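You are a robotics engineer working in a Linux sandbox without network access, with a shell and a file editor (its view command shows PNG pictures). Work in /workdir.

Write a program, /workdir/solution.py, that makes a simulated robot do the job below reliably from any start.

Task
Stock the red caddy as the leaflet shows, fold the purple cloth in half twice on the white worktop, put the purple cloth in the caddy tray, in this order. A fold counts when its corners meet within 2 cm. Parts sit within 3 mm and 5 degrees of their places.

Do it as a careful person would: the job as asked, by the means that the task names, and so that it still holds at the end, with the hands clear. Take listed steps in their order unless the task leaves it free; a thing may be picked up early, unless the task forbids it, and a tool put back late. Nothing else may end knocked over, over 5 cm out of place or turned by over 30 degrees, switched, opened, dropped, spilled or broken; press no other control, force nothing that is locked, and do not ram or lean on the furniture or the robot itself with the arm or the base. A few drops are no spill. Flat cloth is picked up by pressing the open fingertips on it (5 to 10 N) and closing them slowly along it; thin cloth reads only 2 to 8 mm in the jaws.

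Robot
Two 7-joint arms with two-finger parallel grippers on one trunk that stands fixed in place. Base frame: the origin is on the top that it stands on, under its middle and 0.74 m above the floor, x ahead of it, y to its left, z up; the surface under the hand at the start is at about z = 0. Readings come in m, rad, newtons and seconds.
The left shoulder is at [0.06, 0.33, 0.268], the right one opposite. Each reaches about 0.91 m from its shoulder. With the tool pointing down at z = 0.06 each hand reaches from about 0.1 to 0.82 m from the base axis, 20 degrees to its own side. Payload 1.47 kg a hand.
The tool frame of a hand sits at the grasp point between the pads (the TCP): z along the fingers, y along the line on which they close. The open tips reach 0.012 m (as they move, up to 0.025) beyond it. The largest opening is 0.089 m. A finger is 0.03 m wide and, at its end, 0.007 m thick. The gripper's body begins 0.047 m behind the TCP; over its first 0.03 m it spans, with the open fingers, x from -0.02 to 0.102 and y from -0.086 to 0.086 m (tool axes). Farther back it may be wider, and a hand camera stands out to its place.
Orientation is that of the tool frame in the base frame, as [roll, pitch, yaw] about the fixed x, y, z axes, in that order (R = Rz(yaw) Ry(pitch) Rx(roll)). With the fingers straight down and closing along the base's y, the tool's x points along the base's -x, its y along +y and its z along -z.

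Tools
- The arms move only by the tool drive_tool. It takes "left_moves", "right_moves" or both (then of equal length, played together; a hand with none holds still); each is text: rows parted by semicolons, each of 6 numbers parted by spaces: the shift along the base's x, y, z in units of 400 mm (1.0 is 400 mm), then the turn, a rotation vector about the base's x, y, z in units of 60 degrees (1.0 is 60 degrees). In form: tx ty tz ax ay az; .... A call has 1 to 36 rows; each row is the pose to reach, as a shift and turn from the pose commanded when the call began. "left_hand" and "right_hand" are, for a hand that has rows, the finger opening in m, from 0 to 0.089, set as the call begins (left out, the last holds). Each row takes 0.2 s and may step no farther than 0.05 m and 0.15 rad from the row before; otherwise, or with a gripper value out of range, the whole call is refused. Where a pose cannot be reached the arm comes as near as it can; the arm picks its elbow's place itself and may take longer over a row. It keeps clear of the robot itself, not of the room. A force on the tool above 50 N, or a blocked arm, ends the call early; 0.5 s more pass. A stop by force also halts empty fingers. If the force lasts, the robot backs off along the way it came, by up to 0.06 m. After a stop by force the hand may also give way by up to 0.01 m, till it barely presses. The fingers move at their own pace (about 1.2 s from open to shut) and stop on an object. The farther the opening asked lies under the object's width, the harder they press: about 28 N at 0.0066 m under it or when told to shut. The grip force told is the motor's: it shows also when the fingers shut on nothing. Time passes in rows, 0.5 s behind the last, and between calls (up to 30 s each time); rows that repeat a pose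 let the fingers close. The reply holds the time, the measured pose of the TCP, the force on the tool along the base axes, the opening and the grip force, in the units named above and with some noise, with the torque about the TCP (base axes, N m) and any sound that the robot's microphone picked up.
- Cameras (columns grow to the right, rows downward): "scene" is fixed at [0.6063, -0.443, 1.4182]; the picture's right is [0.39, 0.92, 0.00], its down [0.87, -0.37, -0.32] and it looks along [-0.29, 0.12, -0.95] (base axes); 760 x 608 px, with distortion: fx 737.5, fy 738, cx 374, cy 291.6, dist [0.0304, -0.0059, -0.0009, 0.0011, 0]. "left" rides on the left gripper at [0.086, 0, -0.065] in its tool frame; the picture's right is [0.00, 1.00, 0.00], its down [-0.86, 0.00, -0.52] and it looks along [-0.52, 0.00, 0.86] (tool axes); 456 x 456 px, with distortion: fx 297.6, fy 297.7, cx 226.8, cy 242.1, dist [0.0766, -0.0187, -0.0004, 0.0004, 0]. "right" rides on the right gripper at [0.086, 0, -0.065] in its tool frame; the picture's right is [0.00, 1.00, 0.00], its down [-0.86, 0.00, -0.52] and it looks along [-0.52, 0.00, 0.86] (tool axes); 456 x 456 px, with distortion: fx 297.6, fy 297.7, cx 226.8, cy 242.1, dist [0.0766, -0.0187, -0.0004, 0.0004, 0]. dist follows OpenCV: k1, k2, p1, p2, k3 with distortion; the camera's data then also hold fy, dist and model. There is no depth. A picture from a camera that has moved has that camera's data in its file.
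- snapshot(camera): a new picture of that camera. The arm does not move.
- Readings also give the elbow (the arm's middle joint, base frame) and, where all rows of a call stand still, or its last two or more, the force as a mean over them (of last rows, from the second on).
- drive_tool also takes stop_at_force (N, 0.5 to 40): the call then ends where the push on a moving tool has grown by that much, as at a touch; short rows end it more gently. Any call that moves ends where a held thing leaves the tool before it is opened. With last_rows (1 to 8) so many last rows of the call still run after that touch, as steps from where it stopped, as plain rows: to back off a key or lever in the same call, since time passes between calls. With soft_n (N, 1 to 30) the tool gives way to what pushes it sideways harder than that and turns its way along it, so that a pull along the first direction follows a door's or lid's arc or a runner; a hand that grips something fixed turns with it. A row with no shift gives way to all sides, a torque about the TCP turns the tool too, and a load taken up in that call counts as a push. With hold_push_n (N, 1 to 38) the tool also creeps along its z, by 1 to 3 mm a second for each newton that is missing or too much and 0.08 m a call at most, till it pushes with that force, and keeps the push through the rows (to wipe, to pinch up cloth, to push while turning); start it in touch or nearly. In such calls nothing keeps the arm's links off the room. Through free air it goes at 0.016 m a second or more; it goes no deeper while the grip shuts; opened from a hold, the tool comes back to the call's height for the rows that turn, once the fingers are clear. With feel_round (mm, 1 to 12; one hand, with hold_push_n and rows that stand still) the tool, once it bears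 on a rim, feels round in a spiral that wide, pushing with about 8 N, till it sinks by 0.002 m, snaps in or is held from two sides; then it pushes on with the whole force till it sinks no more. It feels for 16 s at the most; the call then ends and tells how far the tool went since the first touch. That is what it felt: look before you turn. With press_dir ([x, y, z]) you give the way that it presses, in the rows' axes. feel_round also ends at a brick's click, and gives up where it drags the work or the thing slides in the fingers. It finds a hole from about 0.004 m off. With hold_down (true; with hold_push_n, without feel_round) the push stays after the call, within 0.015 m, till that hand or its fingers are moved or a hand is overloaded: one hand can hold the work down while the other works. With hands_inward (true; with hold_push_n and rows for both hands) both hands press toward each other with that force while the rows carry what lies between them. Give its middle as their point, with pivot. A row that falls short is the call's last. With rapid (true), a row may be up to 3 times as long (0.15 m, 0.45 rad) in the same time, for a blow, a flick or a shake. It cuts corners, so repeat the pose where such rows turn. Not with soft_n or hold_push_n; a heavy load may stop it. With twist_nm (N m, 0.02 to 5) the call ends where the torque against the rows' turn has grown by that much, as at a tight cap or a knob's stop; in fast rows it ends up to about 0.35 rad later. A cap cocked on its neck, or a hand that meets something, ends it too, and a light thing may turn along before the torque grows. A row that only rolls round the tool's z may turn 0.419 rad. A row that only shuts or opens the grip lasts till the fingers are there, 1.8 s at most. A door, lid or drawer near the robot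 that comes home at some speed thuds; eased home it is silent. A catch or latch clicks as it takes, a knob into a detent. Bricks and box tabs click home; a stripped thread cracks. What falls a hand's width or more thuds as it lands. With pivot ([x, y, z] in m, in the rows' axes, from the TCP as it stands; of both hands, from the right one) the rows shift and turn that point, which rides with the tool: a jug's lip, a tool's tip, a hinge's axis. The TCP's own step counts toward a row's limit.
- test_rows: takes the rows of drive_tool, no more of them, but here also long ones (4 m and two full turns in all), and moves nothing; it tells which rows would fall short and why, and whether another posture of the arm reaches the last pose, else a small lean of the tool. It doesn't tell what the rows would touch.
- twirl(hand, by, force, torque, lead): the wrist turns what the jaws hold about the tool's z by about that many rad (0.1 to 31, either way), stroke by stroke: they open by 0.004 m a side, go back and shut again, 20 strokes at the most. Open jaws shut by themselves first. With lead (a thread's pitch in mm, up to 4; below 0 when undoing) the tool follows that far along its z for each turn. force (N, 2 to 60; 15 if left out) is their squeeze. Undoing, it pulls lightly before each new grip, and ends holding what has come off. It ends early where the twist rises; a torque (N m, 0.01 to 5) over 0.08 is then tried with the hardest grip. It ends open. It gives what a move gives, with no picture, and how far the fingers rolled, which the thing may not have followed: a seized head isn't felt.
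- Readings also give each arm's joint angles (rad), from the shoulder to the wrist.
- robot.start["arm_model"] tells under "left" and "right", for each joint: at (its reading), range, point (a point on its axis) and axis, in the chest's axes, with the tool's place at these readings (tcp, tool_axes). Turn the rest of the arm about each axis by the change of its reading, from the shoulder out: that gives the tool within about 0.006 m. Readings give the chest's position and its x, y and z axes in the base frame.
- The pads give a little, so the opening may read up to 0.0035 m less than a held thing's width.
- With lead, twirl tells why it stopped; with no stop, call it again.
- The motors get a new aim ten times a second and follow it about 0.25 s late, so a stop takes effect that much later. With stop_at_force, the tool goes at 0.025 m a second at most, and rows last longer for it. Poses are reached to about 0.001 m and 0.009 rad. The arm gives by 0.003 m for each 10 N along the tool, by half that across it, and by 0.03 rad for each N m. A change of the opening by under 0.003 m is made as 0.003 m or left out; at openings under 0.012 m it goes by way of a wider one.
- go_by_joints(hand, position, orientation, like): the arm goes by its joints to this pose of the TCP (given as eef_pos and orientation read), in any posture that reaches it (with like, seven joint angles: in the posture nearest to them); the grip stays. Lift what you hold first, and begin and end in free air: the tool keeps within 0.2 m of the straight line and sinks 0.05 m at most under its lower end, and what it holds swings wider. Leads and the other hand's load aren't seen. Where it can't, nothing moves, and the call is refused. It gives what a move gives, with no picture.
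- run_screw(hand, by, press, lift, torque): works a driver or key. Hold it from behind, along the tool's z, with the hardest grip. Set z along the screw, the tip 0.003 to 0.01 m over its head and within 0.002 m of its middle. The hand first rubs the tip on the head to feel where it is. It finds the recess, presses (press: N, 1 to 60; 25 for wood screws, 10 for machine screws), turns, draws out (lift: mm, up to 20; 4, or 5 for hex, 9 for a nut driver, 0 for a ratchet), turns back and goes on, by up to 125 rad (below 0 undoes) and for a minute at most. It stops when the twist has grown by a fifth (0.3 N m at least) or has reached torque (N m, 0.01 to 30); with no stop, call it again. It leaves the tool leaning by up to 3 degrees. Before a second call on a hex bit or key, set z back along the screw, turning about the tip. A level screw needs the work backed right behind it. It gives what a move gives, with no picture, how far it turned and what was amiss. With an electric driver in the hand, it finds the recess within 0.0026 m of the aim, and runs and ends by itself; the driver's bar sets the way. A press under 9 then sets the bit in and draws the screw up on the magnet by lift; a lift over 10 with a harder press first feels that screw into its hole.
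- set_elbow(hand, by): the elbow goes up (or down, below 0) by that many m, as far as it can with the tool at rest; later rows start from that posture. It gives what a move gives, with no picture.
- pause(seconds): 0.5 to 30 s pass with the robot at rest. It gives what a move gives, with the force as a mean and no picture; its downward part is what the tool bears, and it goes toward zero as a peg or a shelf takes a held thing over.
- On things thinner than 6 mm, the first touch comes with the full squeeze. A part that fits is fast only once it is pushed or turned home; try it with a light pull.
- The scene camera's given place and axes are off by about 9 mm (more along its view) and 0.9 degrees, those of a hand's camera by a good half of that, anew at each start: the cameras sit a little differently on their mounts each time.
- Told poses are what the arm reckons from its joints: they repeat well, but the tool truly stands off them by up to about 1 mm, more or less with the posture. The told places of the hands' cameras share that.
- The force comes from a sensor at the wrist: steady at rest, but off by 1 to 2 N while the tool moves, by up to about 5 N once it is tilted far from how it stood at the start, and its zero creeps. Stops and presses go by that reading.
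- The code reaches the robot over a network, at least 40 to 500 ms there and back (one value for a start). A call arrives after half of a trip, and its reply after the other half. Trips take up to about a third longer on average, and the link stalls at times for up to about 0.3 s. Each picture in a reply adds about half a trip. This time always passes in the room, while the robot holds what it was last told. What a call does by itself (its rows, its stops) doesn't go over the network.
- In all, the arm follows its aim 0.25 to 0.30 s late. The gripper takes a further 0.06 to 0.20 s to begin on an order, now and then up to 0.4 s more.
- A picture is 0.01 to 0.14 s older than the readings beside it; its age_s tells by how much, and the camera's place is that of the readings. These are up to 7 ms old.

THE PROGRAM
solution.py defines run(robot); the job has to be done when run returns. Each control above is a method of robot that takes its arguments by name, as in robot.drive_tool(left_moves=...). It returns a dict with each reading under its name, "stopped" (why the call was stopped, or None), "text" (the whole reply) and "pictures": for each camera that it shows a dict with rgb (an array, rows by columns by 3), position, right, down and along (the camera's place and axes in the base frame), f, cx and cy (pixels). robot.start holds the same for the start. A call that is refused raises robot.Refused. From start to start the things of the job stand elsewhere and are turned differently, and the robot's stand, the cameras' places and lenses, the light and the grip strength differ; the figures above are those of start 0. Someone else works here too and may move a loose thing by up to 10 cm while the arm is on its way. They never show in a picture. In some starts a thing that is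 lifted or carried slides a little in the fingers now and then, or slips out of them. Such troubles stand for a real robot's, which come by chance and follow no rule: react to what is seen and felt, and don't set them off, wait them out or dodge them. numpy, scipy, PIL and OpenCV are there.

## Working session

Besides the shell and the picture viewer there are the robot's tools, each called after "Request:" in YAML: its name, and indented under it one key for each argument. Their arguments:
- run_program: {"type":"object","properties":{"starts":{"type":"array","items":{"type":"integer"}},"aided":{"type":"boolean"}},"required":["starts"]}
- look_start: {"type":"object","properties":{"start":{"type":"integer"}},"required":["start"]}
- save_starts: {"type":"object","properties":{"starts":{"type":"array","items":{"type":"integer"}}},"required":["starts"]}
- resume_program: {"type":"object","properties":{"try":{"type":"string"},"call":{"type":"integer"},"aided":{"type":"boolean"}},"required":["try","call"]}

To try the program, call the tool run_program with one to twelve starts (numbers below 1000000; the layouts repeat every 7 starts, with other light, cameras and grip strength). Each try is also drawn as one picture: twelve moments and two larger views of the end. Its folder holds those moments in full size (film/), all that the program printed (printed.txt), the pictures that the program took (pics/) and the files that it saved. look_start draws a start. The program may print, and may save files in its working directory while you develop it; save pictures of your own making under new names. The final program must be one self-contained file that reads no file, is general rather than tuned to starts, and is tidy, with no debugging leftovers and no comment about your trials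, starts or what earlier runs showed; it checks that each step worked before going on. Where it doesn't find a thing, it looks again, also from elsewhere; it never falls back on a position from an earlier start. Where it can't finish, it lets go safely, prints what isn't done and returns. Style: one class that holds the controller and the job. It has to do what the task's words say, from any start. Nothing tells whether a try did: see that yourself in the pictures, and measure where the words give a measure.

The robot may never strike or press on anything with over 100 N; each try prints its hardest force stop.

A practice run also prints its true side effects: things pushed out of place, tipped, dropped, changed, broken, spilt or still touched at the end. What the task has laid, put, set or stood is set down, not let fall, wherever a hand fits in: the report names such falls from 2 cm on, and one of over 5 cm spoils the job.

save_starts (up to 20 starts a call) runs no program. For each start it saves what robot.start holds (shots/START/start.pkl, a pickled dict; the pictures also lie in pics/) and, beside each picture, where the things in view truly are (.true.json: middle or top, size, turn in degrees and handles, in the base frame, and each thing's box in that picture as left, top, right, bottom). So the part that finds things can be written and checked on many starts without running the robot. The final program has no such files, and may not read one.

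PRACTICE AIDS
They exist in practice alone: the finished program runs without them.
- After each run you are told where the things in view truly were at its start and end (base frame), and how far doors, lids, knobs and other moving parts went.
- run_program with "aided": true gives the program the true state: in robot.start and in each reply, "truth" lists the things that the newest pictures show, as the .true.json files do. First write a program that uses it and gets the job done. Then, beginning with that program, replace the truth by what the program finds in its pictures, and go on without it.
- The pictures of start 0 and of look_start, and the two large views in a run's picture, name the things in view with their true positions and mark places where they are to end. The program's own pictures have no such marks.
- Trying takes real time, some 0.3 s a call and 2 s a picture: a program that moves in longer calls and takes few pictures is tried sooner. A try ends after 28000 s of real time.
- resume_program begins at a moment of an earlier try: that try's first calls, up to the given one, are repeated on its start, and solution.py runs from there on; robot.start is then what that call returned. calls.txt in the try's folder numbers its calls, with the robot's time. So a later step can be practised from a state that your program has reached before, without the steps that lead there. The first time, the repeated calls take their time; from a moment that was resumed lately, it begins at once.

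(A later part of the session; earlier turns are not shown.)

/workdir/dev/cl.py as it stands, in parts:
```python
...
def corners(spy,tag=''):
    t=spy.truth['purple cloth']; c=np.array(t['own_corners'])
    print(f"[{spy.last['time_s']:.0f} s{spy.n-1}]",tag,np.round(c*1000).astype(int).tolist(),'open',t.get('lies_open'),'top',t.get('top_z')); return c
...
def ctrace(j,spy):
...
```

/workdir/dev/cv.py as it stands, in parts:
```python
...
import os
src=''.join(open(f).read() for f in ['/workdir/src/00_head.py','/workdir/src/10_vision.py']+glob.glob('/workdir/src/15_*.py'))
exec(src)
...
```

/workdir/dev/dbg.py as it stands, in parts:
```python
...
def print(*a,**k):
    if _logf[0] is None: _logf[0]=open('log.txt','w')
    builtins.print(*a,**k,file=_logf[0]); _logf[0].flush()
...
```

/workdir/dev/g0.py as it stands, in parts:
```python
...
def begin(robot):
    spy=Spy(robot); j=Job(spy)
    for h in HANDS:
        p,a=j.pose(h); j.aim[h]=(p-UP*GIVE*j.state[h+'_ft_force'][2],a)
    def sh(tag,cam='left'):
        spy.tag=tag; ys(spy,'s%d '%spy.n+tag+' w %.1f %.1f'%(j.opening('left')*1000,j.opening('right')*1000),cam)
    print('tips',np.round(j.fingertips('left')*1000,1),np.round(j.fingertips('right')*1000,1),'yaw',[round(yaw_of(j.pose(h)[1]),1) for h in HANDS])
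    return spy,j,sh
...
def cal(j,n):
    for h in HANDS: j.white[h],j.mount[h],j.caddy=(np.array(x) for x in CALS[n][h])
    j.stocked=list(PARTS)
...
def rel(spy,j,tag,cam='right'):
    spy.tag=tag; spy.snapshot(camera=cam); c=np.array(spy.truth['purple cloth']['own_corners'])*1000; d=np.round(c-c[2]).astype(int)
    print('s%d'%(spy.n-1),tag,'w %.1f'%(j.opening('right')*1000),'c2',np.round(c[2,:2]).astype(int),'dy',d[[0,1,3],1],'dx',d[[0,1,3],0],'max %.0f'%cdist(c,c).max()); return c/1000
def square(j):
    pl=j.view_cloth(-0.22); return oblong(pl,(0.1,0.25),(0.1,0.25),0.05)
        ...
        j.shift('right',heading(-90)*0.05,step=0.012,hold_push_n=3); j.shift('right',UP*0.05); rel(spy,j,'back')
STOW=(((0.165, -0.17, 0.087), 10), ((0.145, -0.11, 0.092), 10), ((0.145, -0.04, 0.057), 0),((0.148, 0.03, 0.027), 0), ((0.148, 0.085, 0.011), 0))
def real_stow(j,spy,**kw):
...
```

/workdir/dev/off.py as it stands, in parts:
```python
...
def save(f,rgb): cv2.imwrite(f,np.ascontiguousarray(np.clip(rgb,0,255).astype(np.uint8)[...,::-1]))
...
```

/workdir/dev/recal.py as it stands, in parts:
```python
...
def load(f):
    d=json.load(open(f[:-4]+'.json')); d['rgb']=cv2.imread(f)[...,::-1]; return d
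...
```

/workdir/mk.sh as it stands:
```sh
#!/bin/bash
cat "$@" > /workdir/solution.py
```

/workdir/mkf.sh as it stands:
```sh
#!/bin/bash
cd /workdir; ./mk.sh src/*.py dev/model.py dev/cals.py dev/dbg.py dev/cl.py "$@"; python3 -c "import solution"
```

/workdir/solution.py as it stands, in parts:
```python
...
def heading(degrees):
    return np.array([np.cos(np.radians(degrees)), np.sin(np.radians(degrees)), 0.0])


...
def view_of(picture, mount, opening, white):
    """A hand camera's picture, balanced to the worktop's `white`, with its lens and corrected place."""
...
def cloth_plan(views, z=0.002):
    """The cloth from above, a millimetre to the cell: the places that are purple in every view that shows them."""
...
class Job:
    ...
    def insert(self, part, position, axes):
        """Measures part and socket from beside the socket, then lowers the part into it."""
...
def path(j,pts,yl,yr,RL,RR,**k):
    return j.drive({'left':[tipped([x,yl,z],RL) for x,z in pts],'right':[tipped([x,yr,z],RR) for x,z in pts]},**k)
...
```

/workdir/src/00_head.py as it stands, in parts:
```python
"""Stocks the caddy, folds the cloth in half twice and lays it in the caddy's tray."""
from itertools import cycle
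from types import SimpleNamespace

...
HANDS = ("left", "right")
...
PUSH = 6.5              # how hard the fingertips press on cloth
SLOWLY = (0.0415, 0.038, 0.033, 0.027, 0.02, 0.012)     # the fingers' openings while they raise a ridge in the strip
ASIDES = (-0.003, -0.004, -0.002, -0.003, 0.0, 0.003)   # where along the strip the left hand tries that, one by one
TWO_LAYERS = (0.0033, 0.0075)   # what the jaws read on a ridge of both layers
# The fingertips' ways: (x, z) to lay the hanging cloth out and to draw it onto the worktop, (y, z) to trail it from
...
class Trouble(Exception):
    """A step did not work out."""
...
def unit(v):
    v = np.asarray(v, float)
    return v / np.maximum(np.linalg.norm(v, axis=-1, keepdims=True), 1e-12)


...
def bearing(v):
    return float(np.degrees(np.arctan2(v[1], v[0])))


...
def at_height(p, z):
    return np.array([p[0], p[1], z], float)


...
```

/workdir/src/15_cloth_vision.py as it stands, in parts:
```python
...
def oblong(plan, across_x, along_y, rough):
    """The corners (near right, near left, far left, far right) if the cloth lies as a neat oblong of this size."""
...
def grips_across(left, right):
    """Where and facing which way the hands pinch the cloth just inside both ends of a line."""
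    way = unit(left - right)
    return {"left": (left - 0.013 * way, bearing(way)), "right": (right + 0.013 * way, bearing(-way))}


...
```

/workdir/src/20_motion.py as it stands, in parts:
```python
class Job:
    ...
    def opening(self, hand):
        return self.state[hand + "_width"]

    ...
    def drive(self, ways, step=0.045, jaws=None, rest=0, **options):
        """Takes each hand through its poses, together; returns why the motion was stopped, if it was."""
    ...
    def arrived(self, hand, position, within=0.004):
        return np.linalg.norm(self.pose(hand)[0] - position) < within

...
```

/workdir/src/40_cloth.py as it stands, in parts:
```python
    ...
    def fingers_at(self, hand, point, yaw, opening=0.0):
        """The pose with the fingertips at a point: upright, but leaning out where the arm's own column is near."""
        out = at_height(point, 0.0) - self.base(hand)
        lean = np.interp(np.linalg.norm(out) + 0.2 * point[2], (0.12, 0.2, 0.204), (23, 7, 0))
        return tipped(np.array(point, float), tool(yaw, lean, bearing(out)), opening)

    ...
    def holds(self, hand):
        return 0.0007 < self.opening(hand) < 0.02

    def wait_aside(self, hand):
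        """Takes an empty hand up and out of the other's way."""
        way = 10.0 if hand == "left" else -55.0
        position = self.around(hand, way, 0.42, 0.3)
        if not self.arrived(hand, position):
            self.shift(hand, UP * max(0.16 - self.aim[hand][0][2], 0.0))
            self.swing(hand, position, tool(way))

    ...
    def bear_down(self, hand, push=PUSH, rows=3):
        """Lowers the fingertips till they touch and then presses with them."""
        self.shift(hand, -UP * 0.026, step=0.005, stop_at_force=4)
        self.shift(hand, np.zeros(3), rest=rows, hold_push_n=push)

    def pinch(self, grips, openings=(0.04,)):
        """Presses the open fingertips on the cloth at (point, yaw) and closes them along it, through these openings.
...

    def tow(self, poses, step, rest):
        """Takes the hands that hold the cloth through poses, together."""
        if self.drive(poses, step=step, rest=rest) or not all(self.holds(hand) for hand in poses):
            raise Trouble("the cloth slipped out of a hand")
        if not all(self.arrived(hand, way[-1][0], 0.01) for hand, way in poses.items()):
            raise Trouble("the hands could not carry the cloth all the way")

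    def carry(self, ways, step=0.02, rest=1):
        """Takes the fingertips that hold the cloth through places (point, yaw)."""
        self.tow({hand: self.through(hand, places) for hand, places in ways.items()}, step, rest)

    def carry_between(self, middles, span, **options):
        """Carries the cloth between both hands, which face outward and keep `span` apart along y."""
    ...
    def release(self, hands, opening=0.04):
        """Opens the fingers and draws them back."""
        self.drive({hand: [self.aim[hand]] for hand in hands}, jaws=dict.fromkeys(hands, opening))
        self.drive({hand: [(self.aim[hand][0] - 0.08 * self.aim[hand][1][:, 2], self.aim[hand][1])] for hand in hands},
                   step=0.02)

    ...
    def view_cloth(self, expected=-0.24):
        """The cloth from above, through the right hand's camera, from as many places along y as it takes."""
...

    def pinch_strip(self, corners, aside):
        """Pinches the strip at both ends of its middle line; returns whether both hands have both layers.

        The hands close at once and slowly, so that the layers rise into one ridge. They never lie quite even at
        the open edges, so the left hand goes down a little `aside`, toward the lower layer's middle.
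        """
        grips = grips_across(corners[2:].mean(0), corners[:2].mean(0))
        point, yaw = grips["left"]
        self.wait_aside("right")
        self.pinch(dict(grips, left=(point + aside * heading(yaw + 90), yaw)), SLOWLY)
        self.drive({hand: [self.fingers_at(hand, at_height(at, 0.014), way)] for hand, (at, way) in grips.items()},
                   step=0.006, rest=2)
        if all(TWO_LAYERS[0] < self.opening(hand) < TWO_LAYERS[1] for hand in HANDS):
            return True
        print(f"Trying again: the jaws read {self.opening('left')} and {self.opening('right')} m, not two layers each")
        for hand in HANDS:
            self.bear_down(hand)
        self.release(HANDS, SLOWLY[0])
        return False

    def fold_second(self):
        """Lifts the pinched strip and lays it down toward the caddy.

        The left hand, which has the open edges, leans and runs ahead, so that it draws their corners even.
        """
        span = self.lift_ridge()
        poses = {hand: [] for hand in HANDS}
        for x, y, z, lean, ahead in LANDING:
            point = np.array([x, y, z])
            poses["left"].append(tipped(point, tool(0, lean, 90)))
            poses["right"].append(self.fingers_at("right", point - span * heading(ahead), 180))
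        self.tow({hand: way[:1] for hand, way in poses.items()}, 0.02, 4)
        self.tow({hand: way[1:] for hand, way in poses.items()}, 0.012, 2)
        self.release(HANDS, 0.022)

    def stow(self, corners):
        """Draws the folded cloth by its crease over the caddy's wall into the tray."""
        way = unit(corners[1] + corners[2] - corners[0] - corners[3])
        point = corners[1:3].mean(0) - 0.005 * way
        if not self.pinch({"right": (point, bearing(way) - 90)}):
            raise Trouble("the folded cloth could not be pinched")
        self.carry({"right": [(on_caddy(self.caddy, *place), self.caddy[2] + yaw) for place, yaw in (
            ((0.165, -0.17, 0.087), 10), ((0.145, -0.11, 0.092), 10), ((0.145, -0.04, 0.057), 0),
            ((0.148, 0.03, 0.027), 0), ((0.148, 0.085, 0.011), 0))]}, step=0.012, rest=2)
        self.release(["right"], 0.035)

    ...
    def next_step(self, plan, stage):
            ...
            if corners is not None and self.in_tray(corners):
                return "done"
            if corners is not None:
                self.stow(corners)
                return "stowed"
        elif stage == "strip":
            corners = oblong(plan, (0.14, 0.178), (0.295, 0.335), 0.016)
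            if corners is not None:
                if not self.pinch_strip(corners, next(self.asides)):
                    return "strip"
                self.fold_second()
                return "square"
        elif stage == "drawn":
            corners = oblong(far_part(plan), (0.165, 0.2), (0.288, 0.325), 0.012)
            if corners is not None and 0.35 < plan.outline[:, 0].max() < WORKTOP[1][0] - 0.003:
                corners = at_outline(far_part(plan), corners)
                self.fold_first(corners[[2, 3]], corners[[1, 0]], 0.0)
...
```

Request:
resume_program:
  try: "097_start163"
  call: 226
  aided: true

```text
start 163: the program crashed; ended at 528 s after 39 calls; force stops 1, the hardest at 50 N; side effects: wiping cloth is still touched; picture: runs/106_start163/film.png
truly, at the start (base frame, m): cleaner can middle [0.177, -0.435, 0.067], turned 121.0 degrees; dye can middle [0.081, -0.662, 0.067], turned 121.0 degrees; developer can middle [0.086, -0.477, 0.067], turned 155.0 degrees; pocket lamp middle [0.163, -0.543, 0.052], turned 89.0 degrees; marking crayon middle [0.228, -0.609, 0.043], turned 125.0 degrees; purple cloth middle [0.227, -0.266, 0.019], its own corners [[0.198, -0.319, 0.001], [0.143, -0.22, 0.001], [0.334, -0.243, 0.001], [0.223, -0.389, 0.002]], 28% lying open; white worktop top [0.044, -0.24, 0.0], turned 90.0 degrees; caddy tray top [0.255, 0.095, 0.004], turned 90.0 degrees; red caddy middle [0.217, 0.095, 0.021], turned 90.0 degrees; clipboard middle [-0.148, -0.73, 0.009], turned 94.0 degrees
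truly, at the end (base frame, m): cleaner can middle [0.107, -0.003, 0.071], turned 159.0 degrees; dye can middle [0.108, 0.059, 0.071], turned -69.0 degrees; developer can middle [0.107, 0.156, 0.071], turned -52.0 degrees; pocket lamp middle [0.107, 0.108, 0.056], turned -124.0 degrees; marking crayon middle [0.108, 0.205, 0.047], turned 107.0 degrees; purple cloth middle [0.257, -0.045, 0.038], its own corners [[0.338, -0.105, 0.004], [0.331, -0.104, 0.001], [0.336, -0.094, 0.001], [0.341, -0.099, 0.006]], 20% lying open; white worktop top [0.044, -0.24, 0.0], turned 90.0 degrees; caddy tray top [0.255, 0.095, 0.004], turned 90.0 degrees; red caddy middle [0.217, 0.095, 0.021], turned 90.0 degrees
Traceback (most recent call last):
  File "solution.py", line 2163, in run
    real_stow(j,spy,**kw)
    ~~~~~~~~~^^^^^^^^^^^^
  File "solution.py", line 2155, in real_stow
    j.carry({'right':W[1:]},step=0.012,rest=2); rel(spy,j,'laid')
    ~~~~~~~^^^^^^^^^^^^^^^^^^^^^^^^^^^^^^^^^^^
  File "solution.py", line 1471, in carry
    self.tow({hand: self.through(hand, places) for hand, places in ways.items()}, step, rest)
    ~~~~~~~~^^^^^^^^^^^^^^^^^^^^^^^^^^^^^^^^^^^^^^^^^^^^^^^^^^^^^^^^^^^^^^^^^^^^^^^^^^^^^^^^^
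  File "solution.py", line 1465, in tow
    raise Trouble("the cloth slipped out of a hand")
<run_path>.Trouble: the cloth slipped out of a hand
```

Request:
resume_program:
  try: "097_start163"
  call: 226
  aided: true

```text
start 163: the program ran to its end; ended at 537 s after 43 calls; force stops 0; side effects: none; picture: runs/107_start163/film.png
truly, at the start (base frame, m): cleaner can middle [0.177, -0.435, 0.067], turned 121.0 degrees; dye can middle [0.081, -0.662, 0.067], turned 121.0 degrees; developer can middle [0.086, -0.477, 0.067], turned 155.0 degrees; pocket lamp middle [0.163, -0.543, 0.052], turned 89.0 degrees; marking crayon middle [0.228, -0.609, 0.043], turned 125.0 degrees; purple cloth middle [0.227, -0.266, 0.019], its own corners [[0.198, -0.319, 0.001], [0.143, -0.22, 0.001], [0.334, -0.243, 0.001], [0.223, -0.389, 0.002]], 28% lying open; white worktop top [0.044, -0.24, 0.0], turned 90.0 degrees; caddy tray top [0.255, 0.095, 0.004], turned 90.0 degrees; red caddy middle [0.217, 0.095, 0.021], turned 90.0 degrees; clipboard middle [-0.148, -0.73, 0.009], turned 94.0 degrees
truly, at the end (base frame, m): cleaner can middle [0.107, -0.003, 0.071], turned 159.0 degrees; dye can middle [0.108, 0.059, 0.071], turned -69.0 degrees; developer can middle [0.107, 0.156, 0.071], turned -52.0 degrees; pocket lamp middle [0.107, 0.108, 0.056], turned -124.0 degrees; marking crayon middle [0.108, 0.205, 0.047], turned 107.0 degrees; purple cloth middle [0.245, 0.108, 0.008], its own corners [[0.308, 0.017, 0.011], [0.301, 0.02, 0.005], [0.309, 0.03, 0.005], [0.312, 0.026, 0.012]], 27% lying open; white worktop top [0.044, -0.24, 0.0], turned 90.0 degrees; caddy tray top [0.255, 0.095, 0.004], turned 90.0 degrees; red caddy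 middle [0.217, 0.095, 0.021], turned 90.0 degrees
```

Request:
resume_program:
  try: "097_start163"
  call: 226
  aided: true

```text
start 163: the program ran to its end; ended at 538 s after 43 calls; force stops 0; side effects: none; picture: runs/108_start163/film.png
truly, at the start (base frame, m): cleaner can middle [0.177, -0.435, 0.067], turned 121.0 degrees; dye can middle [0.081, -0.662, 0.067], turned 121.0 degrees; developer can middle [0.086, -0.477, 0.067], turned 155.0 degrees; pocket lamp middle [0.163, -0.543, 0.052], turned 89.0 degrees; marking crayon middle [0.228, -0.609, 0.043], turned 125.0 degrees; purple cloth middle [0.227, -0.266, 0.019], its own corners [[0.198, -0.319, 0.001], [0.143, -0.22, 0.001], [0.334, -0.243, 0.001], [0.223, -0.389, 0.002]], 28% lying open; white worktop top [0.044, -0.24, 0.0], turned 90.0 degrees; caddy tray top [0.255, 0.095, 0.004], turned 90.0 degrees; red caddy middle [0.217, 0.095, 0.021], turned 90.0 degrees; clipboard middle [-0.148, -0.73, 0.009], turned 94.0 degrees
truly, at the end (base frame, m): cleaner can middle [0.107, -0.003, 0.071], turned 159.0 degrees; dye can middle [0.108, 0.059, 0.071], turned -69.0 degrees; developer can middle [0.107, 0.156, 0.071], turned -52.0 degrees; pocket lamp middle [0.107, 0.108, 0.056], turned -124.0 degrees; marking crayon middle [0.108, 0.205, 0.047], turned 107.0 degrees; purple cloth middle [0.255, 0.113, 0.008], its own corners [[0.326, 0.028, 0.014], [0.321, 0.031, 0.005], [0.327, 0.037, 0.005], [0.333, 0.05, 0.013]], 26% lying open; white worktop top [0.044, -0.24, 0.0], turned 90.0 degrees; caddy tray top [0.255, 0.095, 0.004], turned 90.0 degrees; red caddy middle [0.217, 0.095, 0.021], turned 90.0 degrees
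```

```bash
cd /workdir; cut -c1-170 runs/10[5-8]*/log.txt | grep -v -E '^tips|s0 free'
```

```text
KIND (-0.0045, {})
s1 T dy:-0.0045 w 7.0 6.7 moved [ 9 18 17 10] off -4.5 x 395 th -0.7
s2 hang w 5.8 2.6 y [-244 -233 -231 -243] x [401 393 395 403] z [17 21 23 28] max 16
s3 folded w 22.1 c2 [ 387 -308] dy [-11 -10   0] dx [ 7 -2  9] max 16
-- {} crease [[223, -173], [377, -154]]
s5 shut w 3.8 c2 [ 387 -296] dy [-11 -10   1] dx [ 7 -2  9] max 17
s6 up w 3.2 c2 [ 356 -149] dy [-10 -10   1] dx [ 8 -1  9] max 16
s7 laid w 3.5 c2 [324  40] dy [-7 -6 -2] dx [ 5 -2  5] max 11
s8 FREE w 34.6 c2 [324  41] dy [-8 -6 -3] dx [ 5 -2  5] max 12
real 204.29305839538574
KIND (-0.0045, {'s': 0.5, 'lean': 10})
s1 T dy:-0.0045 w 7.0 3.2 moved [10 18 17 10] off -4.5 x 395 th -0.7
s2 hang w 5.1 3.2 y [-245 -234 -233 -245] x [394 388 392 399] z [17 22 23 28] max 17
s3 folded w 22.4 c2 [ 388 -308] dy [-9 -8  1] dx [ 3 -5  7] max 17
-- {'s': 0.5, 'lean': 10} crease [[221, -173], [375, -153]]
  [520.2] folded drive_tool right [ 0.3008 -0.1787  0.0269] w 0.0122 F [0.0, 0.5, 1.3] q [ 0.59 -0.08  0.04  2.82 -0.31  0.51  0.78]  stopped in row 1 (right hand): the h
s5 shut w 4.8 c2 [ 388 -310] dy [-9 -8  0] dx [ 3 -5  7] max 16
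s6 up w 4.5 c2 [ 360 -144] dy [-9 -9 -1] dx [ 3 -4  6] max 15
  [528.3] up drive_tool right [0.2495 0.005  0.1054] w 0.0045 F [-0.1, -0.9, 0.1] q [ 0.82 -0.08  0.23  2.52  0.04  0.7   0.9 ]  stopped in row 10 (right hand): the force
KIND (-0.0045, {'bite': 0.017, 'w': 0.03, 's': 0.5})
s1 T dy:-0.0045 w 7.0 3.2 moved [10 18 17 10] off -4.5 x 395 th -0.7
s2 hang w 5.1 3.2 y [-244 -233 -233 -244] x [395 389 391 398] z [17 22 23 28] max 15
s3 folded w 22.1 c2 [ 387 -307] dy [-11 -10   1] dx [ 5 -5  9] max 19
-- {'bite': 0.017, 'w': 0.03, 's': 0.5} crease [[221, -172], [376, -153]]
s5 shut w 6.7 c2 [ 387 -306] dy [-12 -11   0] dx [ 5 -5  9] max 19
s6 up w 2.6 c2 [ 354 -159] dy [-11 -11   2] dx [ 5 -5  7] max 19
s7 laid w 2.9 c2 [310  35] dy [-13 -10  -3] dx [ 0 -7  4] max 15
s8 FREE w 34.9 c2 [309  30] dy [-13 -10  -4] dx [-1 -8  3] max 14
real 238.9889578819275
KIND (-0.0045, {'bite': 0.04, 'w': 0.052, 's': 0.5, 'lean': 6})
s1 T dy:-0.0045 w 7.0 3.2 moved [10 18 17 10] off -4.5 x 395 th -0.7
s2 hang w 5.1 3.2 y [-244 -233 -233 -244] x [395 389 391 398] z [17 22 23 28] max 15
s3 folded w 22.1 c2 [ 388 -307] dy [-10  -9   0] dx [ 2 -5  7] max 17
-- {'bite': 0.04, 'w': 0.052, 's': 0.5, 'lean': 6} crease [[222, -172], [376, -152]]
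s5 shut w 9.9 c2 [ 390 -313] dy [-9 -8  2] dx [ 2 -5  5] max 17
s6 up w 9.3 c2 [ 363 -147] dy [ -9 -10   5] dx [ 2 -4  2] max 18
s7 laid w 9.3 c2 [326  37] dy [-8 -6 13] dx [ 0 -5  7] max 24
s8 FREE w 35.2 c2 [327  37] dy [-9 -6 13] dx [-1 -6  6] max 24
real 193.30036163330078
```

```bash
cd /workdir && grep -E 'stopped' runs/106*/log.txt | cut -c1-600; tail -12 runs/106*/calls.txt; cat src/20_motion.py | sed -n 1,175p; cat src/90_run.py
```

```text
  [520.2] folded drive_tool right [ 0.3008 -0.1787  0.0269] w 0.0122 F [0.0, 0.5, 1.3] q [ 0.59 -0.08  0.04  2.82 -0.31  0.51  0.78]  stopped in row 1 (right hand): the held thing left the tool; the commanded pose is now the measured one
  [528.3] up drive_tool right [0.2495 0.005  0.1054] w 0.0045 F [-0.1, -0.9, 0.1] q [ 0.82 -0.08  0.23  2.52  0.04  0.7   0.9 ]  stopped in row 10 (right hand): the force on the tool passed its limit at 50 N (the readings are from after the stop); the commanded pose is now the measured one
254 509.1 s go_by_joints
255 511.9 s drive_tool
256 513.9 s drive_tool
257 515.4 s drive_tool
258 516.9 s drive_tool
259 518.4 s drive_tool
260 520.2 s drive_tool
261 522.0 s drive_tool
262 522.1 s snapshot
263 525.4 s drive_tool
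264 525.6 s snapshot
265 528.3 s drive_tool
class Job:
    """Drives the two arms through the whole job."""

    def __init__(self, robot):
        self.robot = robot
        self.state = robot.start
        self.arms = robot.start["arm_model"]
        self.chest = np.array(robot.start["chest position"], float)
        self.aim = {hand: self.pose(hand) for hand in HANDS}
        self.mount = {hand: np.zeros(6) for hand in HANDS}
        self.caddy = None
        self.white = {hand: np.full(3, 200.0) for hand in HANDS}
        self.loose = {}
        self.held = None
        self.tried = []
        self.heap = []
        self.stocked = []
        self.asides = cycle(ASIDES)

    # ------------------------------------------------------------ the arms

    def pose(self, hand):
        return (np.array(self.state[hand + "_eef_pos"], float),
                Rotation.from_euler("xyz", self.state[hand + "_orientation"]).as_matrix())

    def opening(self, hand):
        return self.state[hand + "_width"]

    def base(self, hand):
        return at_height(self.chest + self.arms[hand]["point"][0], 0.0)

    def around(self, hand, degrees, radius, z):
        return at_height(self.base(hand) + radius * heading(degrees), z)

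    def chain(self, hand, angles):
        """The tool's pose and every joint's point and axis at these joint angles."""
        arm = self.arms[hand]
        axes, shift, points, lines = np.eye(3), np.zeros(3), [], []
        for point, axis, change in zip(arm["point"], unit(arm["axis"]), np.subtract(angles, arm["at"])):
            points.append(axes @ (self.chest + point) + shift)
            lines.append(axes @ axis)
            step = turn(lines[-1] * change)
            axes, shift = step @ axes, step @ (shift - points[-1]) + points[-1]
        return (axes @ (self.chest + arm["tcp"]) + shift, axes @ np.transpose(arm["tool_axes"]),
                np.array(points), np.array(lines))

    def posture(self, hand, position, axes):
        """Joint angles with the elbow up for a tool pose, and how far they miss it."""
        limits = np.array(self.arms[hand]["range"])
        sign = np.sign(self.arms[hand]["axis"][0][2])
        way = bearing(position - 0.247 * axes[:, 2] - self.base(hand))
        roll = wrap(way - yaw_of(axes))
        angles = np.array([np.radians(way) * sign, -0.3, 0.0, 2.0, 0.0, 1.4, np.radians(roll) * sign])
        for _ in range(60):
            now, now_axes, points, lines = self.chain(hand, angles)
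            miss = np.r_[position - now, 0.3 * turn_between(now_axes, axes), -0.3 * angles[2]]
            if np.linalg.norm(miss) < 3e-4:
                break
            slope = np.vstack([np.cross(lines, now - points).T, 0.3 * lines.T, 0.3 * np.eye(7)[2]])
            step = np.linalg.solve(slope.T @ slope + 1e-4 * np.eye(7), slope.T @ miss)
            angles = np.clip(angles + step * min(1.0, 0.5 / np.abs(step).max()), limits[:, 0], limits[:, 1])
        return angles, float(np.linalg.norm(miss))

    def rows_text(self, hand, poses):
        start, start_axes = self.aim[hand]
        rows, before = [], np.zeros(3)
        for position, axes in poses:
            vector = turn_between(start_axes, axes)
            before = min(vector, vector - 2 * np.pi * unit(vector), key=lambda v: np.linalg.norm(v - before))
            rows.append(" ".join(f"{v:.5f}" for v in np.r_[(position - start) / 0.4, before / np.radians(60)]))
        return "; ".join(rows)

    def reaches(self, hand, *poses):
        reply = self.robot.test_rows(**{hand + "_moves": self.rows_text(hand, poses)})
        return "short" not in reply["text"]

    def drive(self, ways, step=0.045, jaws=None, rest=0, **options):
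        """Takes each hand through its poses, together; returns why the motion was stopped, if it was."""
        rows = {hand: [self.aim[hand]] for hand in ways}
        for goals in zip(*ways.values()):
            legs = {}
            for hand, (position, axes) in zip(ways, goals):
                start, start_axes = rows[hand][-1]
                legs[hand] = (start, position - start, start_axes, turn_between(start_axes, axes))
            count = max(1, *(int(np.ceil(max(np.linalg.norm(shift) / step, np.linalg.norm(vector) / 0.14)))
                             for _, shift, _, vector in legs.values()))
            for hand, (start, shift, start_axes, vector) in legs.items():
                rows[hand] += [(start + shift * s, turn(vector * s) @ start_axes)
                               for s in np.arange(1, count + 1) / count]
        rows = {hand: poses[1:] + poses[-1:] * rest for hand, poses in rows.items()}
        for first in range(0, len(next(iter(rows.values()))), 36):
            call = {hand + "_moves": self.rows_text(hand, poses[first:first + 36]) for hand, poses in rows.items()}
            call.update({hand + "_hand": float(width) for hand, width in (jaws or {}).items()})
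            self.state = self.robot.drive_tool(**call, **options)
            astray = "out of reach" in self.state["text"] or self.state["stopped"]
            for hand, poses in rows.items():
                self.aim[hand] = poses[first:first + 36][-1]
                if astray or "hold_push_n" in options or not self.arrived(hand, self.aim[hand][0], 0.008):
                    position, axes = self.pose(hand)
                    give = 0.0 if astray else GIVE * self.state[hand + "_ft_force"][2]
                    self.aim[hand] = position - UP * give, axes
            if astray:
                break
        return self.state["stopped"]

    def move(self, hand, *poses, jaws=None, **options):
        return self.drive({hand: poses}, jaws=None if jaws is None else {hand: jaws}, **options)

    def shift(self, hand, by, **options):
        return self.move(hand, (self.aim[hand][0] + by, self.aim[hand][1]), **options)

    def set_jaws(self, hand, width):
        return self.move(hand, self.aim[hand], jaws=width)

    def arrived(self, hand, position, within=0.004):
        return np.linalg.norm(self.pose(hand)[0] - position) < within

    def swing(self, hand, position, axes):
        """Goes by the joints, through free air, into the elbow-up posture for this pose."""
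        like = self.posture(hand, position, axes)[0]
        try:
            self.state = self.robot.go_by_joints(
                hand=hand, position=position.tolist(), like=like.tolist(),
                orientation=Rotation.from_matrix(axes).as_euler("xyz").tolist())
        except self.robot.Refused:
            return False
        there = not self.state["stopped"] and self.arrived(hand, position)
        self.aim[hand] = (position, axes) if there else self.pose(hand)
        return there

    def along(self, hand, line, axes, step):
        """Even poses along a line, seen from above, that come to `axes` without winding up the wrist."""
        start, start_axes = self.aim[hand]
        rolls = [wrap(yaw_of(a) - bearing(p - self.base(hand))) for p, a in ((start, start_axes), (line[-1], axes))]
        leans = [turn_between(tool(0), turn(-np.radians(yaw_of(a)) * UP) @ a) for a in (start_axes, axes)]
        covered = np.r_[0.0, np.cumsum(np.linalg.norm(np.diff(line[:, :2], axis=0), axis=1) + 1e-6)]
        count = int(max(covered[-1] / step, abs(rolls[1] - rolls[0]) / 7, np.linalg.norm(leans[1] - leans[0]) / 0.12))
        poses = []
        for s in np.arange(1, count + 1) / (count + 1):
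            position = at_height([np.interp(s * covered[-1], covered, line[:, k]) for k in (0, 1)],
                                 np.interp(s, (0, 1), line[[0, -1], 2]))
            yaw = bearing(position - self.base(hand)) + np.interp(s, (0, 1), rolls)
            poses.append((position, turn(np.radians(yaw) * UP) @ turn(leans[0] + s * (leans[1] - leans[0])) @ tool(0)))
        return poses + [(line[-1], axes)]

    def park(self, hand):
        """Turns an arm straight out to its own side, where it is least in the other's way."""
        way = 90.0 if hand == "left" else -90.0
        return self.swing(hand, self.around(hand, way, 0.52, 0.32), tool(way))

    def look(self, hand):
        """A new picture from a hand's camera, with the camera's corrected place."""
        picture = self.robot.snapshot(camera=hand)["pictures"][hand]
        return view_of(picture, self.mount[hand], self.opening(hand), self.white[hand])

    def look_from(self, hand, eye, target, side):
        """A view from this place, or None if the arm can't get its camera there."""
        return self.look(hand) if self.swing(hand, *aimed(np.array(eye, float), target, side)) else None


    # ------------------------------------------------------------ the job

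    def prepare(self):
        for hand, other in zip(HANDS, HANDS[::-1]):
            self.park(other)
            self.calibrate(hand)

    def run(self):
        steps = [(self.prepare, "find the caddy"), (self.stock, "stock the caddy"),
                 (self.fold_and_stow, "fold the cloth twice and put it in the tray")]
        for done, (step, _) in enumerate(steps):
            try:
                step()
            except (Trouble, self.robot.Refused) as trouble:
                print(f"Giving up: {trouble}. Not done: {'; '.join(words for _, words in steps[done:])}.")
                return
        print("Done: the caddy is stocked, and the folded cloth lies in its tray.")


def run(robot):
    Job(robot).run()
```

View /workdir/runs/106_start163/film.png

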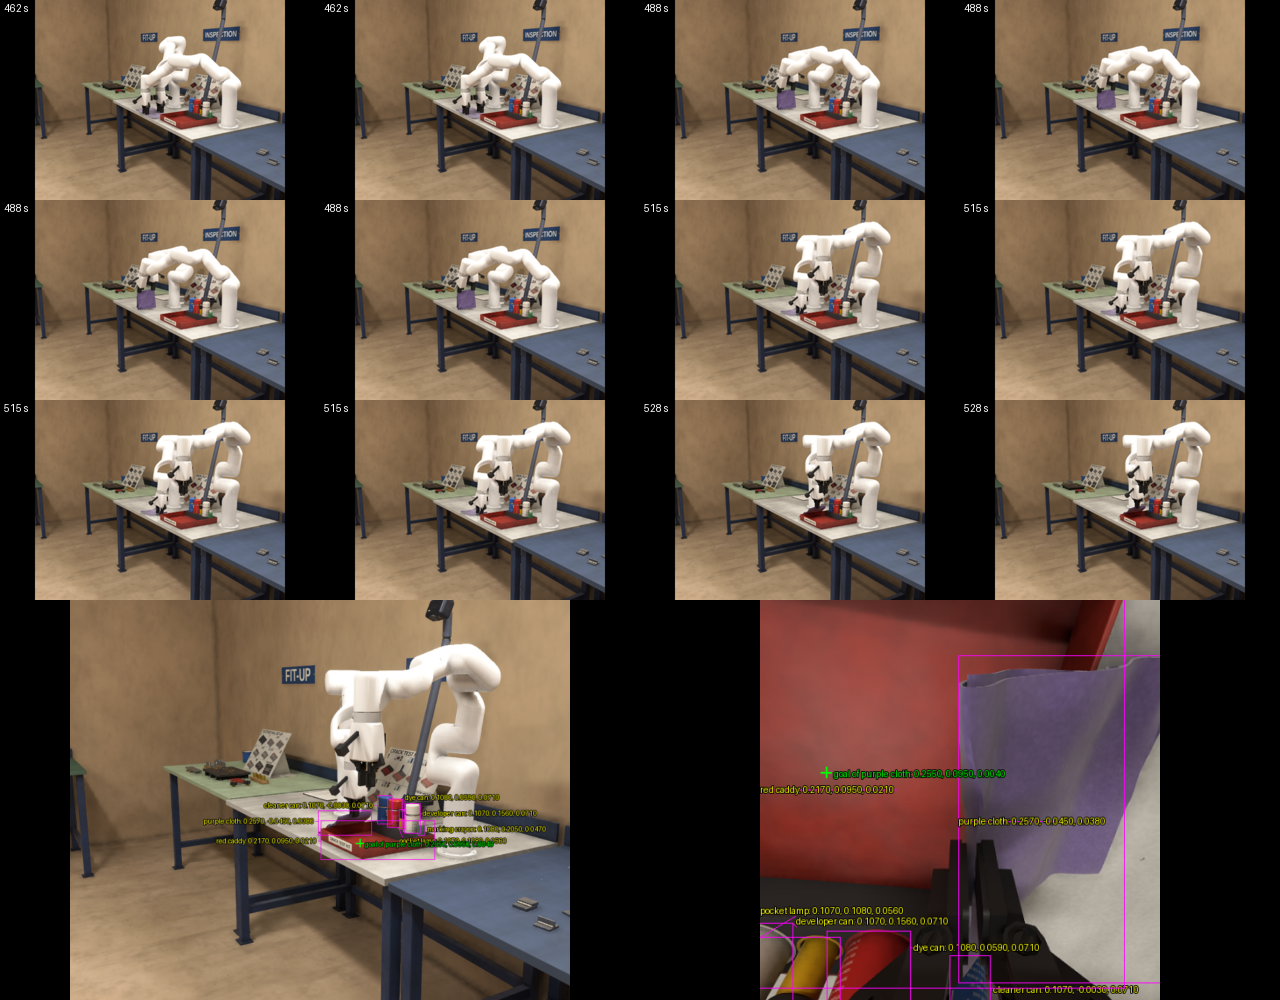

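```bash
cd /workdir && cp -r src bak/src_103 && python3 - <<'E'
import re
p='src/40_cloth.py'; s=open(p).read()
a=s.index('    def tow(self'); b=s.index('    def carry(self')
s=s[:a]+'''    def tow(self, poses, step, rest):
        """Takes the hands that hold the cloth through poses, together; after a stop they go on once, by feel."""
        if self.drive(poses, step=step, rest=rest) and all(self.holds(hand) for hand in poses):
            nearest = np.argmin(sum(np.linalg.norm([position - self.aim[hand][0] for position, _ in way], axis=1)
                                    for hand, way in poses.items()))
            self.drive({hand: way[nearest:] for hand, way in poses.items()}, step=step, rest=rest, stop_at_force=15)
        if not all(self.holds(hand) for hand in poses):
            raise Trouble("the cloth slipped out of a hand")
        if not all(self.arrived(hand, way[-1][0], 0.01) for hand, way in poses.items()):
            raise Trouble("the hands could not carry the cloth all the way")

'''+s[b:]
a=s.index('    def pinch_strip(self'); b=s.index('    def fold_second(self')
s=s[:a]+'''    def pinch_strip(self, corners, aside):
        """Pinches the strip at both ends of its middle line; returns whether the hands have both layers.

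        The hands close at once and slowly, so that the layers rise into one ridge. The layers never lie quite even,
        so the hands go down a little `aside`, toward the lower one's middle. The right hand is at the crease, where
        they are joined; the left one has to show by its opening that it has both, or the ridge is stroked out again.
        """
        along = unit(corners[2] - corners[3])
        grips = grips_across(corners[2:].mean(0) + aside * along, corners[:2].mean(0) + aside * along)
        self.wait_aside("right")
        if self.pinch(grips, SLOWLY) and self.opening("left") > TWO_LAYERS[0]:
            self.drive({hand: [self.fingers_at(hand, at_height(at, 0.014), yaw)] for hand, (at, yaw) in grips.items()},
                       step=0.006, rest=2)
            if self.holds("right") and TWO_LAYERS[0] < self.opening("left") < TWO_LAYERS[1]:
                return True
            for hand in HANDS:
                self.bear_down(hand)
        print(f"Trying again: the jaws read {self.opening('left')} and {self.opening('right')} m on the folded edges")
        for width in STROKE:
            self.drive({hand: [self.aim[hand]] for hand in HANDS}, jaws=dict.fromkeys(HANDS, width), rest=1,
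                       hold_push_n=PUSH)
        self.release(HANDS, STROKE[-1])
        return False

'''+s[b:]
a=s.index('    def stow(self'); b=s.index('        self.carry({"right": [(on_caddy')
s=s[:a]+'''    def stow(self, corners):
        """Draws the folded cloth by its crease over the caddy's wall into the tray.

        The fingers take in little more than the crease, since a deeper bite would pleat the top layer.
        """
        way = unit(corners[1] + corners[2] - corners[0] - corners[3])
        if not self.pinch({"right": (corners[1:3].mean(0) - 0.003 * way, bearing(way) - 90)}, [0.03]):
            raise Trouble("the folded cloth could not be pinched")
'''+s[b:]
s=s.replace('(0.148, 0.03, 0.027), 0), ((0.148, 0.085, 0.011), 0)','(0.15, 0.03, 0.027), 0), ((0.15, 0.09, 0.011), 0)')
open(p,'w').write(s)
p='src/00_head.py'; s=open(p).read()
s=s.replace('''ASIDES = (-0.003, -0.004, -0.002, -0.003, 0.0, 0.003)   # where along the strip the left hand tries that, one by one
''','''STROKE = (0.016, 0.028, 0.04, 0.052, 0.064, 0.074)      # and while they stroke it out again
ASIDES = (-0.0025, -0.004, -0.003, -0.005, 0.0, 0.003)  # where along the strip the hands try that, one by one
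''')
open(p,'w').write(s)
E
cat > dev/g1.py <<'E'
def run(robot):
    global TWO_LAYERS
    spy,j,sh=begin(robot); cal(j,163); ctrace(j,spy)
    j.release(HANDS,0.0415); keep=TWO_LAYERS
    for aside,lim in ((0.002,(0.0,0.0001)),(-0.004,keep)):
        TWO_LAYERS=lim; j.wait_aside('left'); pl=j.view_cloth(); c=oblong(pl,(0.14, 0.178), (0.295, 0.335), 0.016)
        if j.pinch_strip(c,aside): break
    else: return
    sh('lifted'); j.fold_second(); j.wait_aside('left'); q=square(j); rel(spy,j,'folded'); j.stow(q); rel(spy,j,'FREE')
    print('real',time.time()-spy.t0)
E
./mkf.sh dev/g0.py dev/g1.py
```

```text
(no output)
```

Request:
resume_program:
  try: "097_start163"
  call: 226
  aided: true

```text
start 163: the program ran to its end; ended at 611 s after 74 calls; force stops 0; side effects: none; picture: runs/109_start163/film.png
truly, at the start (base frame, m): cleaner can middle [0.177, -0.435, 0.067], turned 121.0 degrees; dye can middle [0.081, -0.662, 0.067], turned 121.0 degrees; developer can middle [0.086, -0.477, 0.067], turned 155.0 degrees; pocket lamp middle [0.163, -0.543, 0.052], turned 89.0 degrees; marking crayon middle [0.228, -0.609, 0.043], turned 125.0 degrees; purple cloth middle [0.227, -0.266, 0.019], its own corners [[0.198, -0.319, 0.001], [0.143, -0.22, 0.001], [0.334, -0.243, 0.001], [0.223, -0.389, 0.002]], 28% lying open; white worktop top [0.044, -0.24, 0.0], turned 90.0 degrees; caddy tray top [0.255, 0.095, 0.004], turned 90.0 degrees; red caddy middle [0.217, 0.095, 0.021], turned 90.0 degrees; clipboard middle [-0.148, -0.73, 0.009], turned 94.0 degrees
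truly, at the end (base frame, m): cleaner can middle [0.107, -0.003, 0.071], turned 159.0 degrees; dye can middle [0.108, 0.059, 0.071], turned -69.0 degrees; developer can middle [0.107, 0.156, 0.071], turned -52.0 degrees; pocket lamp middle [0.107, 0.108, 0.056], turned -124.0 degrees; marking crayon middle [0.108, 0.205, 0.047], turned 107.0 degrees; purple cloth middle [0.324, -0.237, 0.002], its own corners [[0.395, -0.398, 0.001], [0.399, -0.089, 0.006], [0.4, -0.085, 0.01], [0.399, -0.387, 0.002]], 51% lying open; white worktop top [0.044, -0.24, 0.0], turned 90.0 degrees; caddy tray top [0.255, 0.095, 0.004], turned 90.0 degrees; red caddy middle [0.217, 0.095, 0.021], turned 90.0 degrees; leaflet middle [-0.165, -0.213, 0.133], turned 87.0 degrees
```

```bash
cd /workdir; cut -c1-190 runs/109*/log.txt
```

```text
tips [ 384.4 -234.3    4.6] [ 254.2 -231.1    3.1] yaw [-0.8, 179.2]
[476 s0] view [[393,-394,1],[397,-83,6],[398,-80,9],[394,-388,2]] sides [314 158 313 157] stray 3 gaps [  4   6 314]
     pinch left [ 386 -235    3] yaw -1 w 2.9 right [ 255 -229    2] yaw 179 w 3.8
Trying again: the jaws read 0.0029 and 0.0038 m on the folded edges
[544 s1] view [[393,-395,1],[397,-83,6],[398,-80,10],[396,-387,2]] sides [313 157 314 155] stray 4 gaps [  5   9 315]
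     pinch left [ 386 -241    3] yaw -1 w 10.9 right [ 256 -235    2] yaw 179 w 4.5
Trying again: the jaws read 0.0102 and 0.0035 m on the folded edges
```

```bash
cd /workdir && cat > dev/h1.py <<'E'
import sys,glob,pickle,re,numpy as np
sys.path.insert(0,'/workdir')
from solution import *
rows=[]
for f in sorted(glob.glob('runs/09[3-6]_*/s*_right.pkl')+glob.glob('runs/109_*/s*_right.pkl')+glob.glob('runs/089_*/s*_right.pkl')+glob.glob('runs/090_*/s*_right.pkl')):
    d=pickle.load(open(f,'rb'))
    if d['tag']!='view' or not d['truth']: continue
    t=[x for x in d['truth'] if x['name']=='purple cloth']
    if not t: continue
    c=np.array(t[0]['own_corners'])
    if c[:,0].min()<0.365 or c[:,0].max()>0.41 or abs(c[0,1]-c[3,1])>0.02 or c[1,1]-c[0,1]<0.3 or c[:,2].min()<0: continue
    v=view_of(d,d['extra']['mount']['right'],d['state']['right_width'],d['extra']['white']['right']); pl=cloth_plan([v]); q=oblong(pl,(0.14,0.178),(0.295,0.335),0.016)
    if q is None: continue
    along=unit(q[2]-q[3]); out=heading(bearing(along)-90); o=pl.outline; depth=(q[3]-o)@out
    e=[q[2:].mean(0)[1]]
    for lo,hi in ((-0.01,0.012),(-0.01,0.03),(0.01,0.04)):
        k=o[(depth>lo)&(depth<hi)]; a=k@along; e.append((q[3]+along*((a.min()+a.max())/2-q[3]@along))[1])
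    k=o[(depth>-0.01)&(depth<0.02)]; e.append(k[(k@along).argmin()][1]+0.1565); e.append(k[(k@along).argmax()][1]-0.1565)
    rows.append(np.r_[c[:2,1].mean(),c[2:,1].mean(),e,c[:,1]]*1000)
    if '109_' in f: print(f,np.round(rows[-1],1))
R=np.array(rows); np.save('v/h1.npy',R); print(len(R),'off',(R[:,0]-R[:,1]).mean(),(R[:,0]-R[:,1]).std())
for k,n in enumerate(('quad','ext12','ext30','ext10-40','right','left')):
    print(n,*['%s %.1f+-%.1f'%(m,(R[:,2+k]-ref).mean(),(R[:,2+k]-ref).std()) for m,ref in (('inner',R[:,0]),('outer',R[:,1]),('both',R[:,:2].mean(1)))])
E
python3 dev/h1.py
```

```text
(no output)
```

```bash
cd /workdir && python3 dev/h1.py; echo rc $?; cat log.txt | tail -12; rm -f log.txt
```

```text
rc 0
runs/089_start144/s109_right.pkl [-240.  -234.  -235.7 -236.2 -236.  -235.9 -236.5 -235.5 -395.   -85.   -79.  -389. ]
runs/109_start163/s000_right.pkl [-238.5 -234.  -233.9 -234.6 -234.2 -233.9 -235.5 -233.5 -394.   -83.   -80.  -388. ]
runs/109_start163/s001_right.pkl [-239.  -233.5 -234.6 -235.1 -235.1 -234.9 -236.5 -233.5 -395.   -83.   -80.  -387. ]
72 off -4.625000000000021 1.138804197393041
quad inner 3.8+-1.1 outer -0.8+-1.2 both 1.5+-1.0
ext12 inner 3.4+-1.2 outer -1.2+-1.2 both 1.1+-1.1
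ext30 inner 3.8+-1.2 outer -0.8+-1.3 both 1.5+-1.1
ext10-40 inner 3.9+-1.1 outer -0.8+-1.3 both 1.5+-1.1
right inner 2.1+-1.3 outer -2.5+-1.7 both -0.2+-1.4
left inner 5.1+-1.6 outer 0.5+-1.4 both 2.8+-1.4
```

```bash
cd /workdir && python3 - <<'E'
p='src/40_cloth.py'; s=open(p).read()
s=s.replace('def pinch_strip(self, corners, aside):','def pinch_strip(self, corners):')
s=s.replace('go down a little `aside`, toward','go down a little aside, toward')
s=s.replace('''        along = unit(corners[2] - corners[3])
        grips = grips_across(corners[2:].mean(0) + aside * along, corners[:2].mean(0) + aside * along)
''','''        aside = self.aside * unit(corners[2] - corners[3])
        grips = grips_across(corners[2:].mean(0) + aside, corners[:2].mean(0) + aside)
''')
s=s.replace('''m on the folded edges")
''','''m on the strip")
        self.aside += 0.0015 if self.opening("left") > np.mean(TWO_LAYERS) else -0.001
''')
s=s.replace('self.pinch_strip(corners, next(self.asides))','self.pinch_strip(corners)')
open(p,'w').write(s)
p='src/00_head.py'; s=open(p).read()
s=s.replace('from itertools import cycle\n','')
s=s.replace('''ASIDES = (-0.0025, -0.004, -0.003, -0.005, 0.0, 0.003)  # where along the strip the hands try that, one by one
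''','''ASIDE = -0.0022         # how far from the strip's middle the hands first try that
''')
open(p,'w').write(s)
p='src/20_motion.py'; s=open(p).read()
s=s.replace('self.asides = cycle(ASIDES)','self.aside = ASIDE')
open(p,'w').write(s)
E
./mk.sh src/*.py; python3 -c "import solution"; grep -n "cycle\|ASIDE\|\.aside" solution.py; awk 'length>120' solution.py | wc -l; cp solution.py bak/solution_110.py; cp -r src bak/src_110
```

```text
49:ASIDE = -0.0022         # how far from the strip's middle the hands first try that
736:        self.aside = ASIDE
1677:        aside = self.aside * unit(corners[2] - corners[3])
1688:        self.aside += 0.0015 if self.opening("left") > np.mean(TWO_LAYERS) else -0.001
0
```

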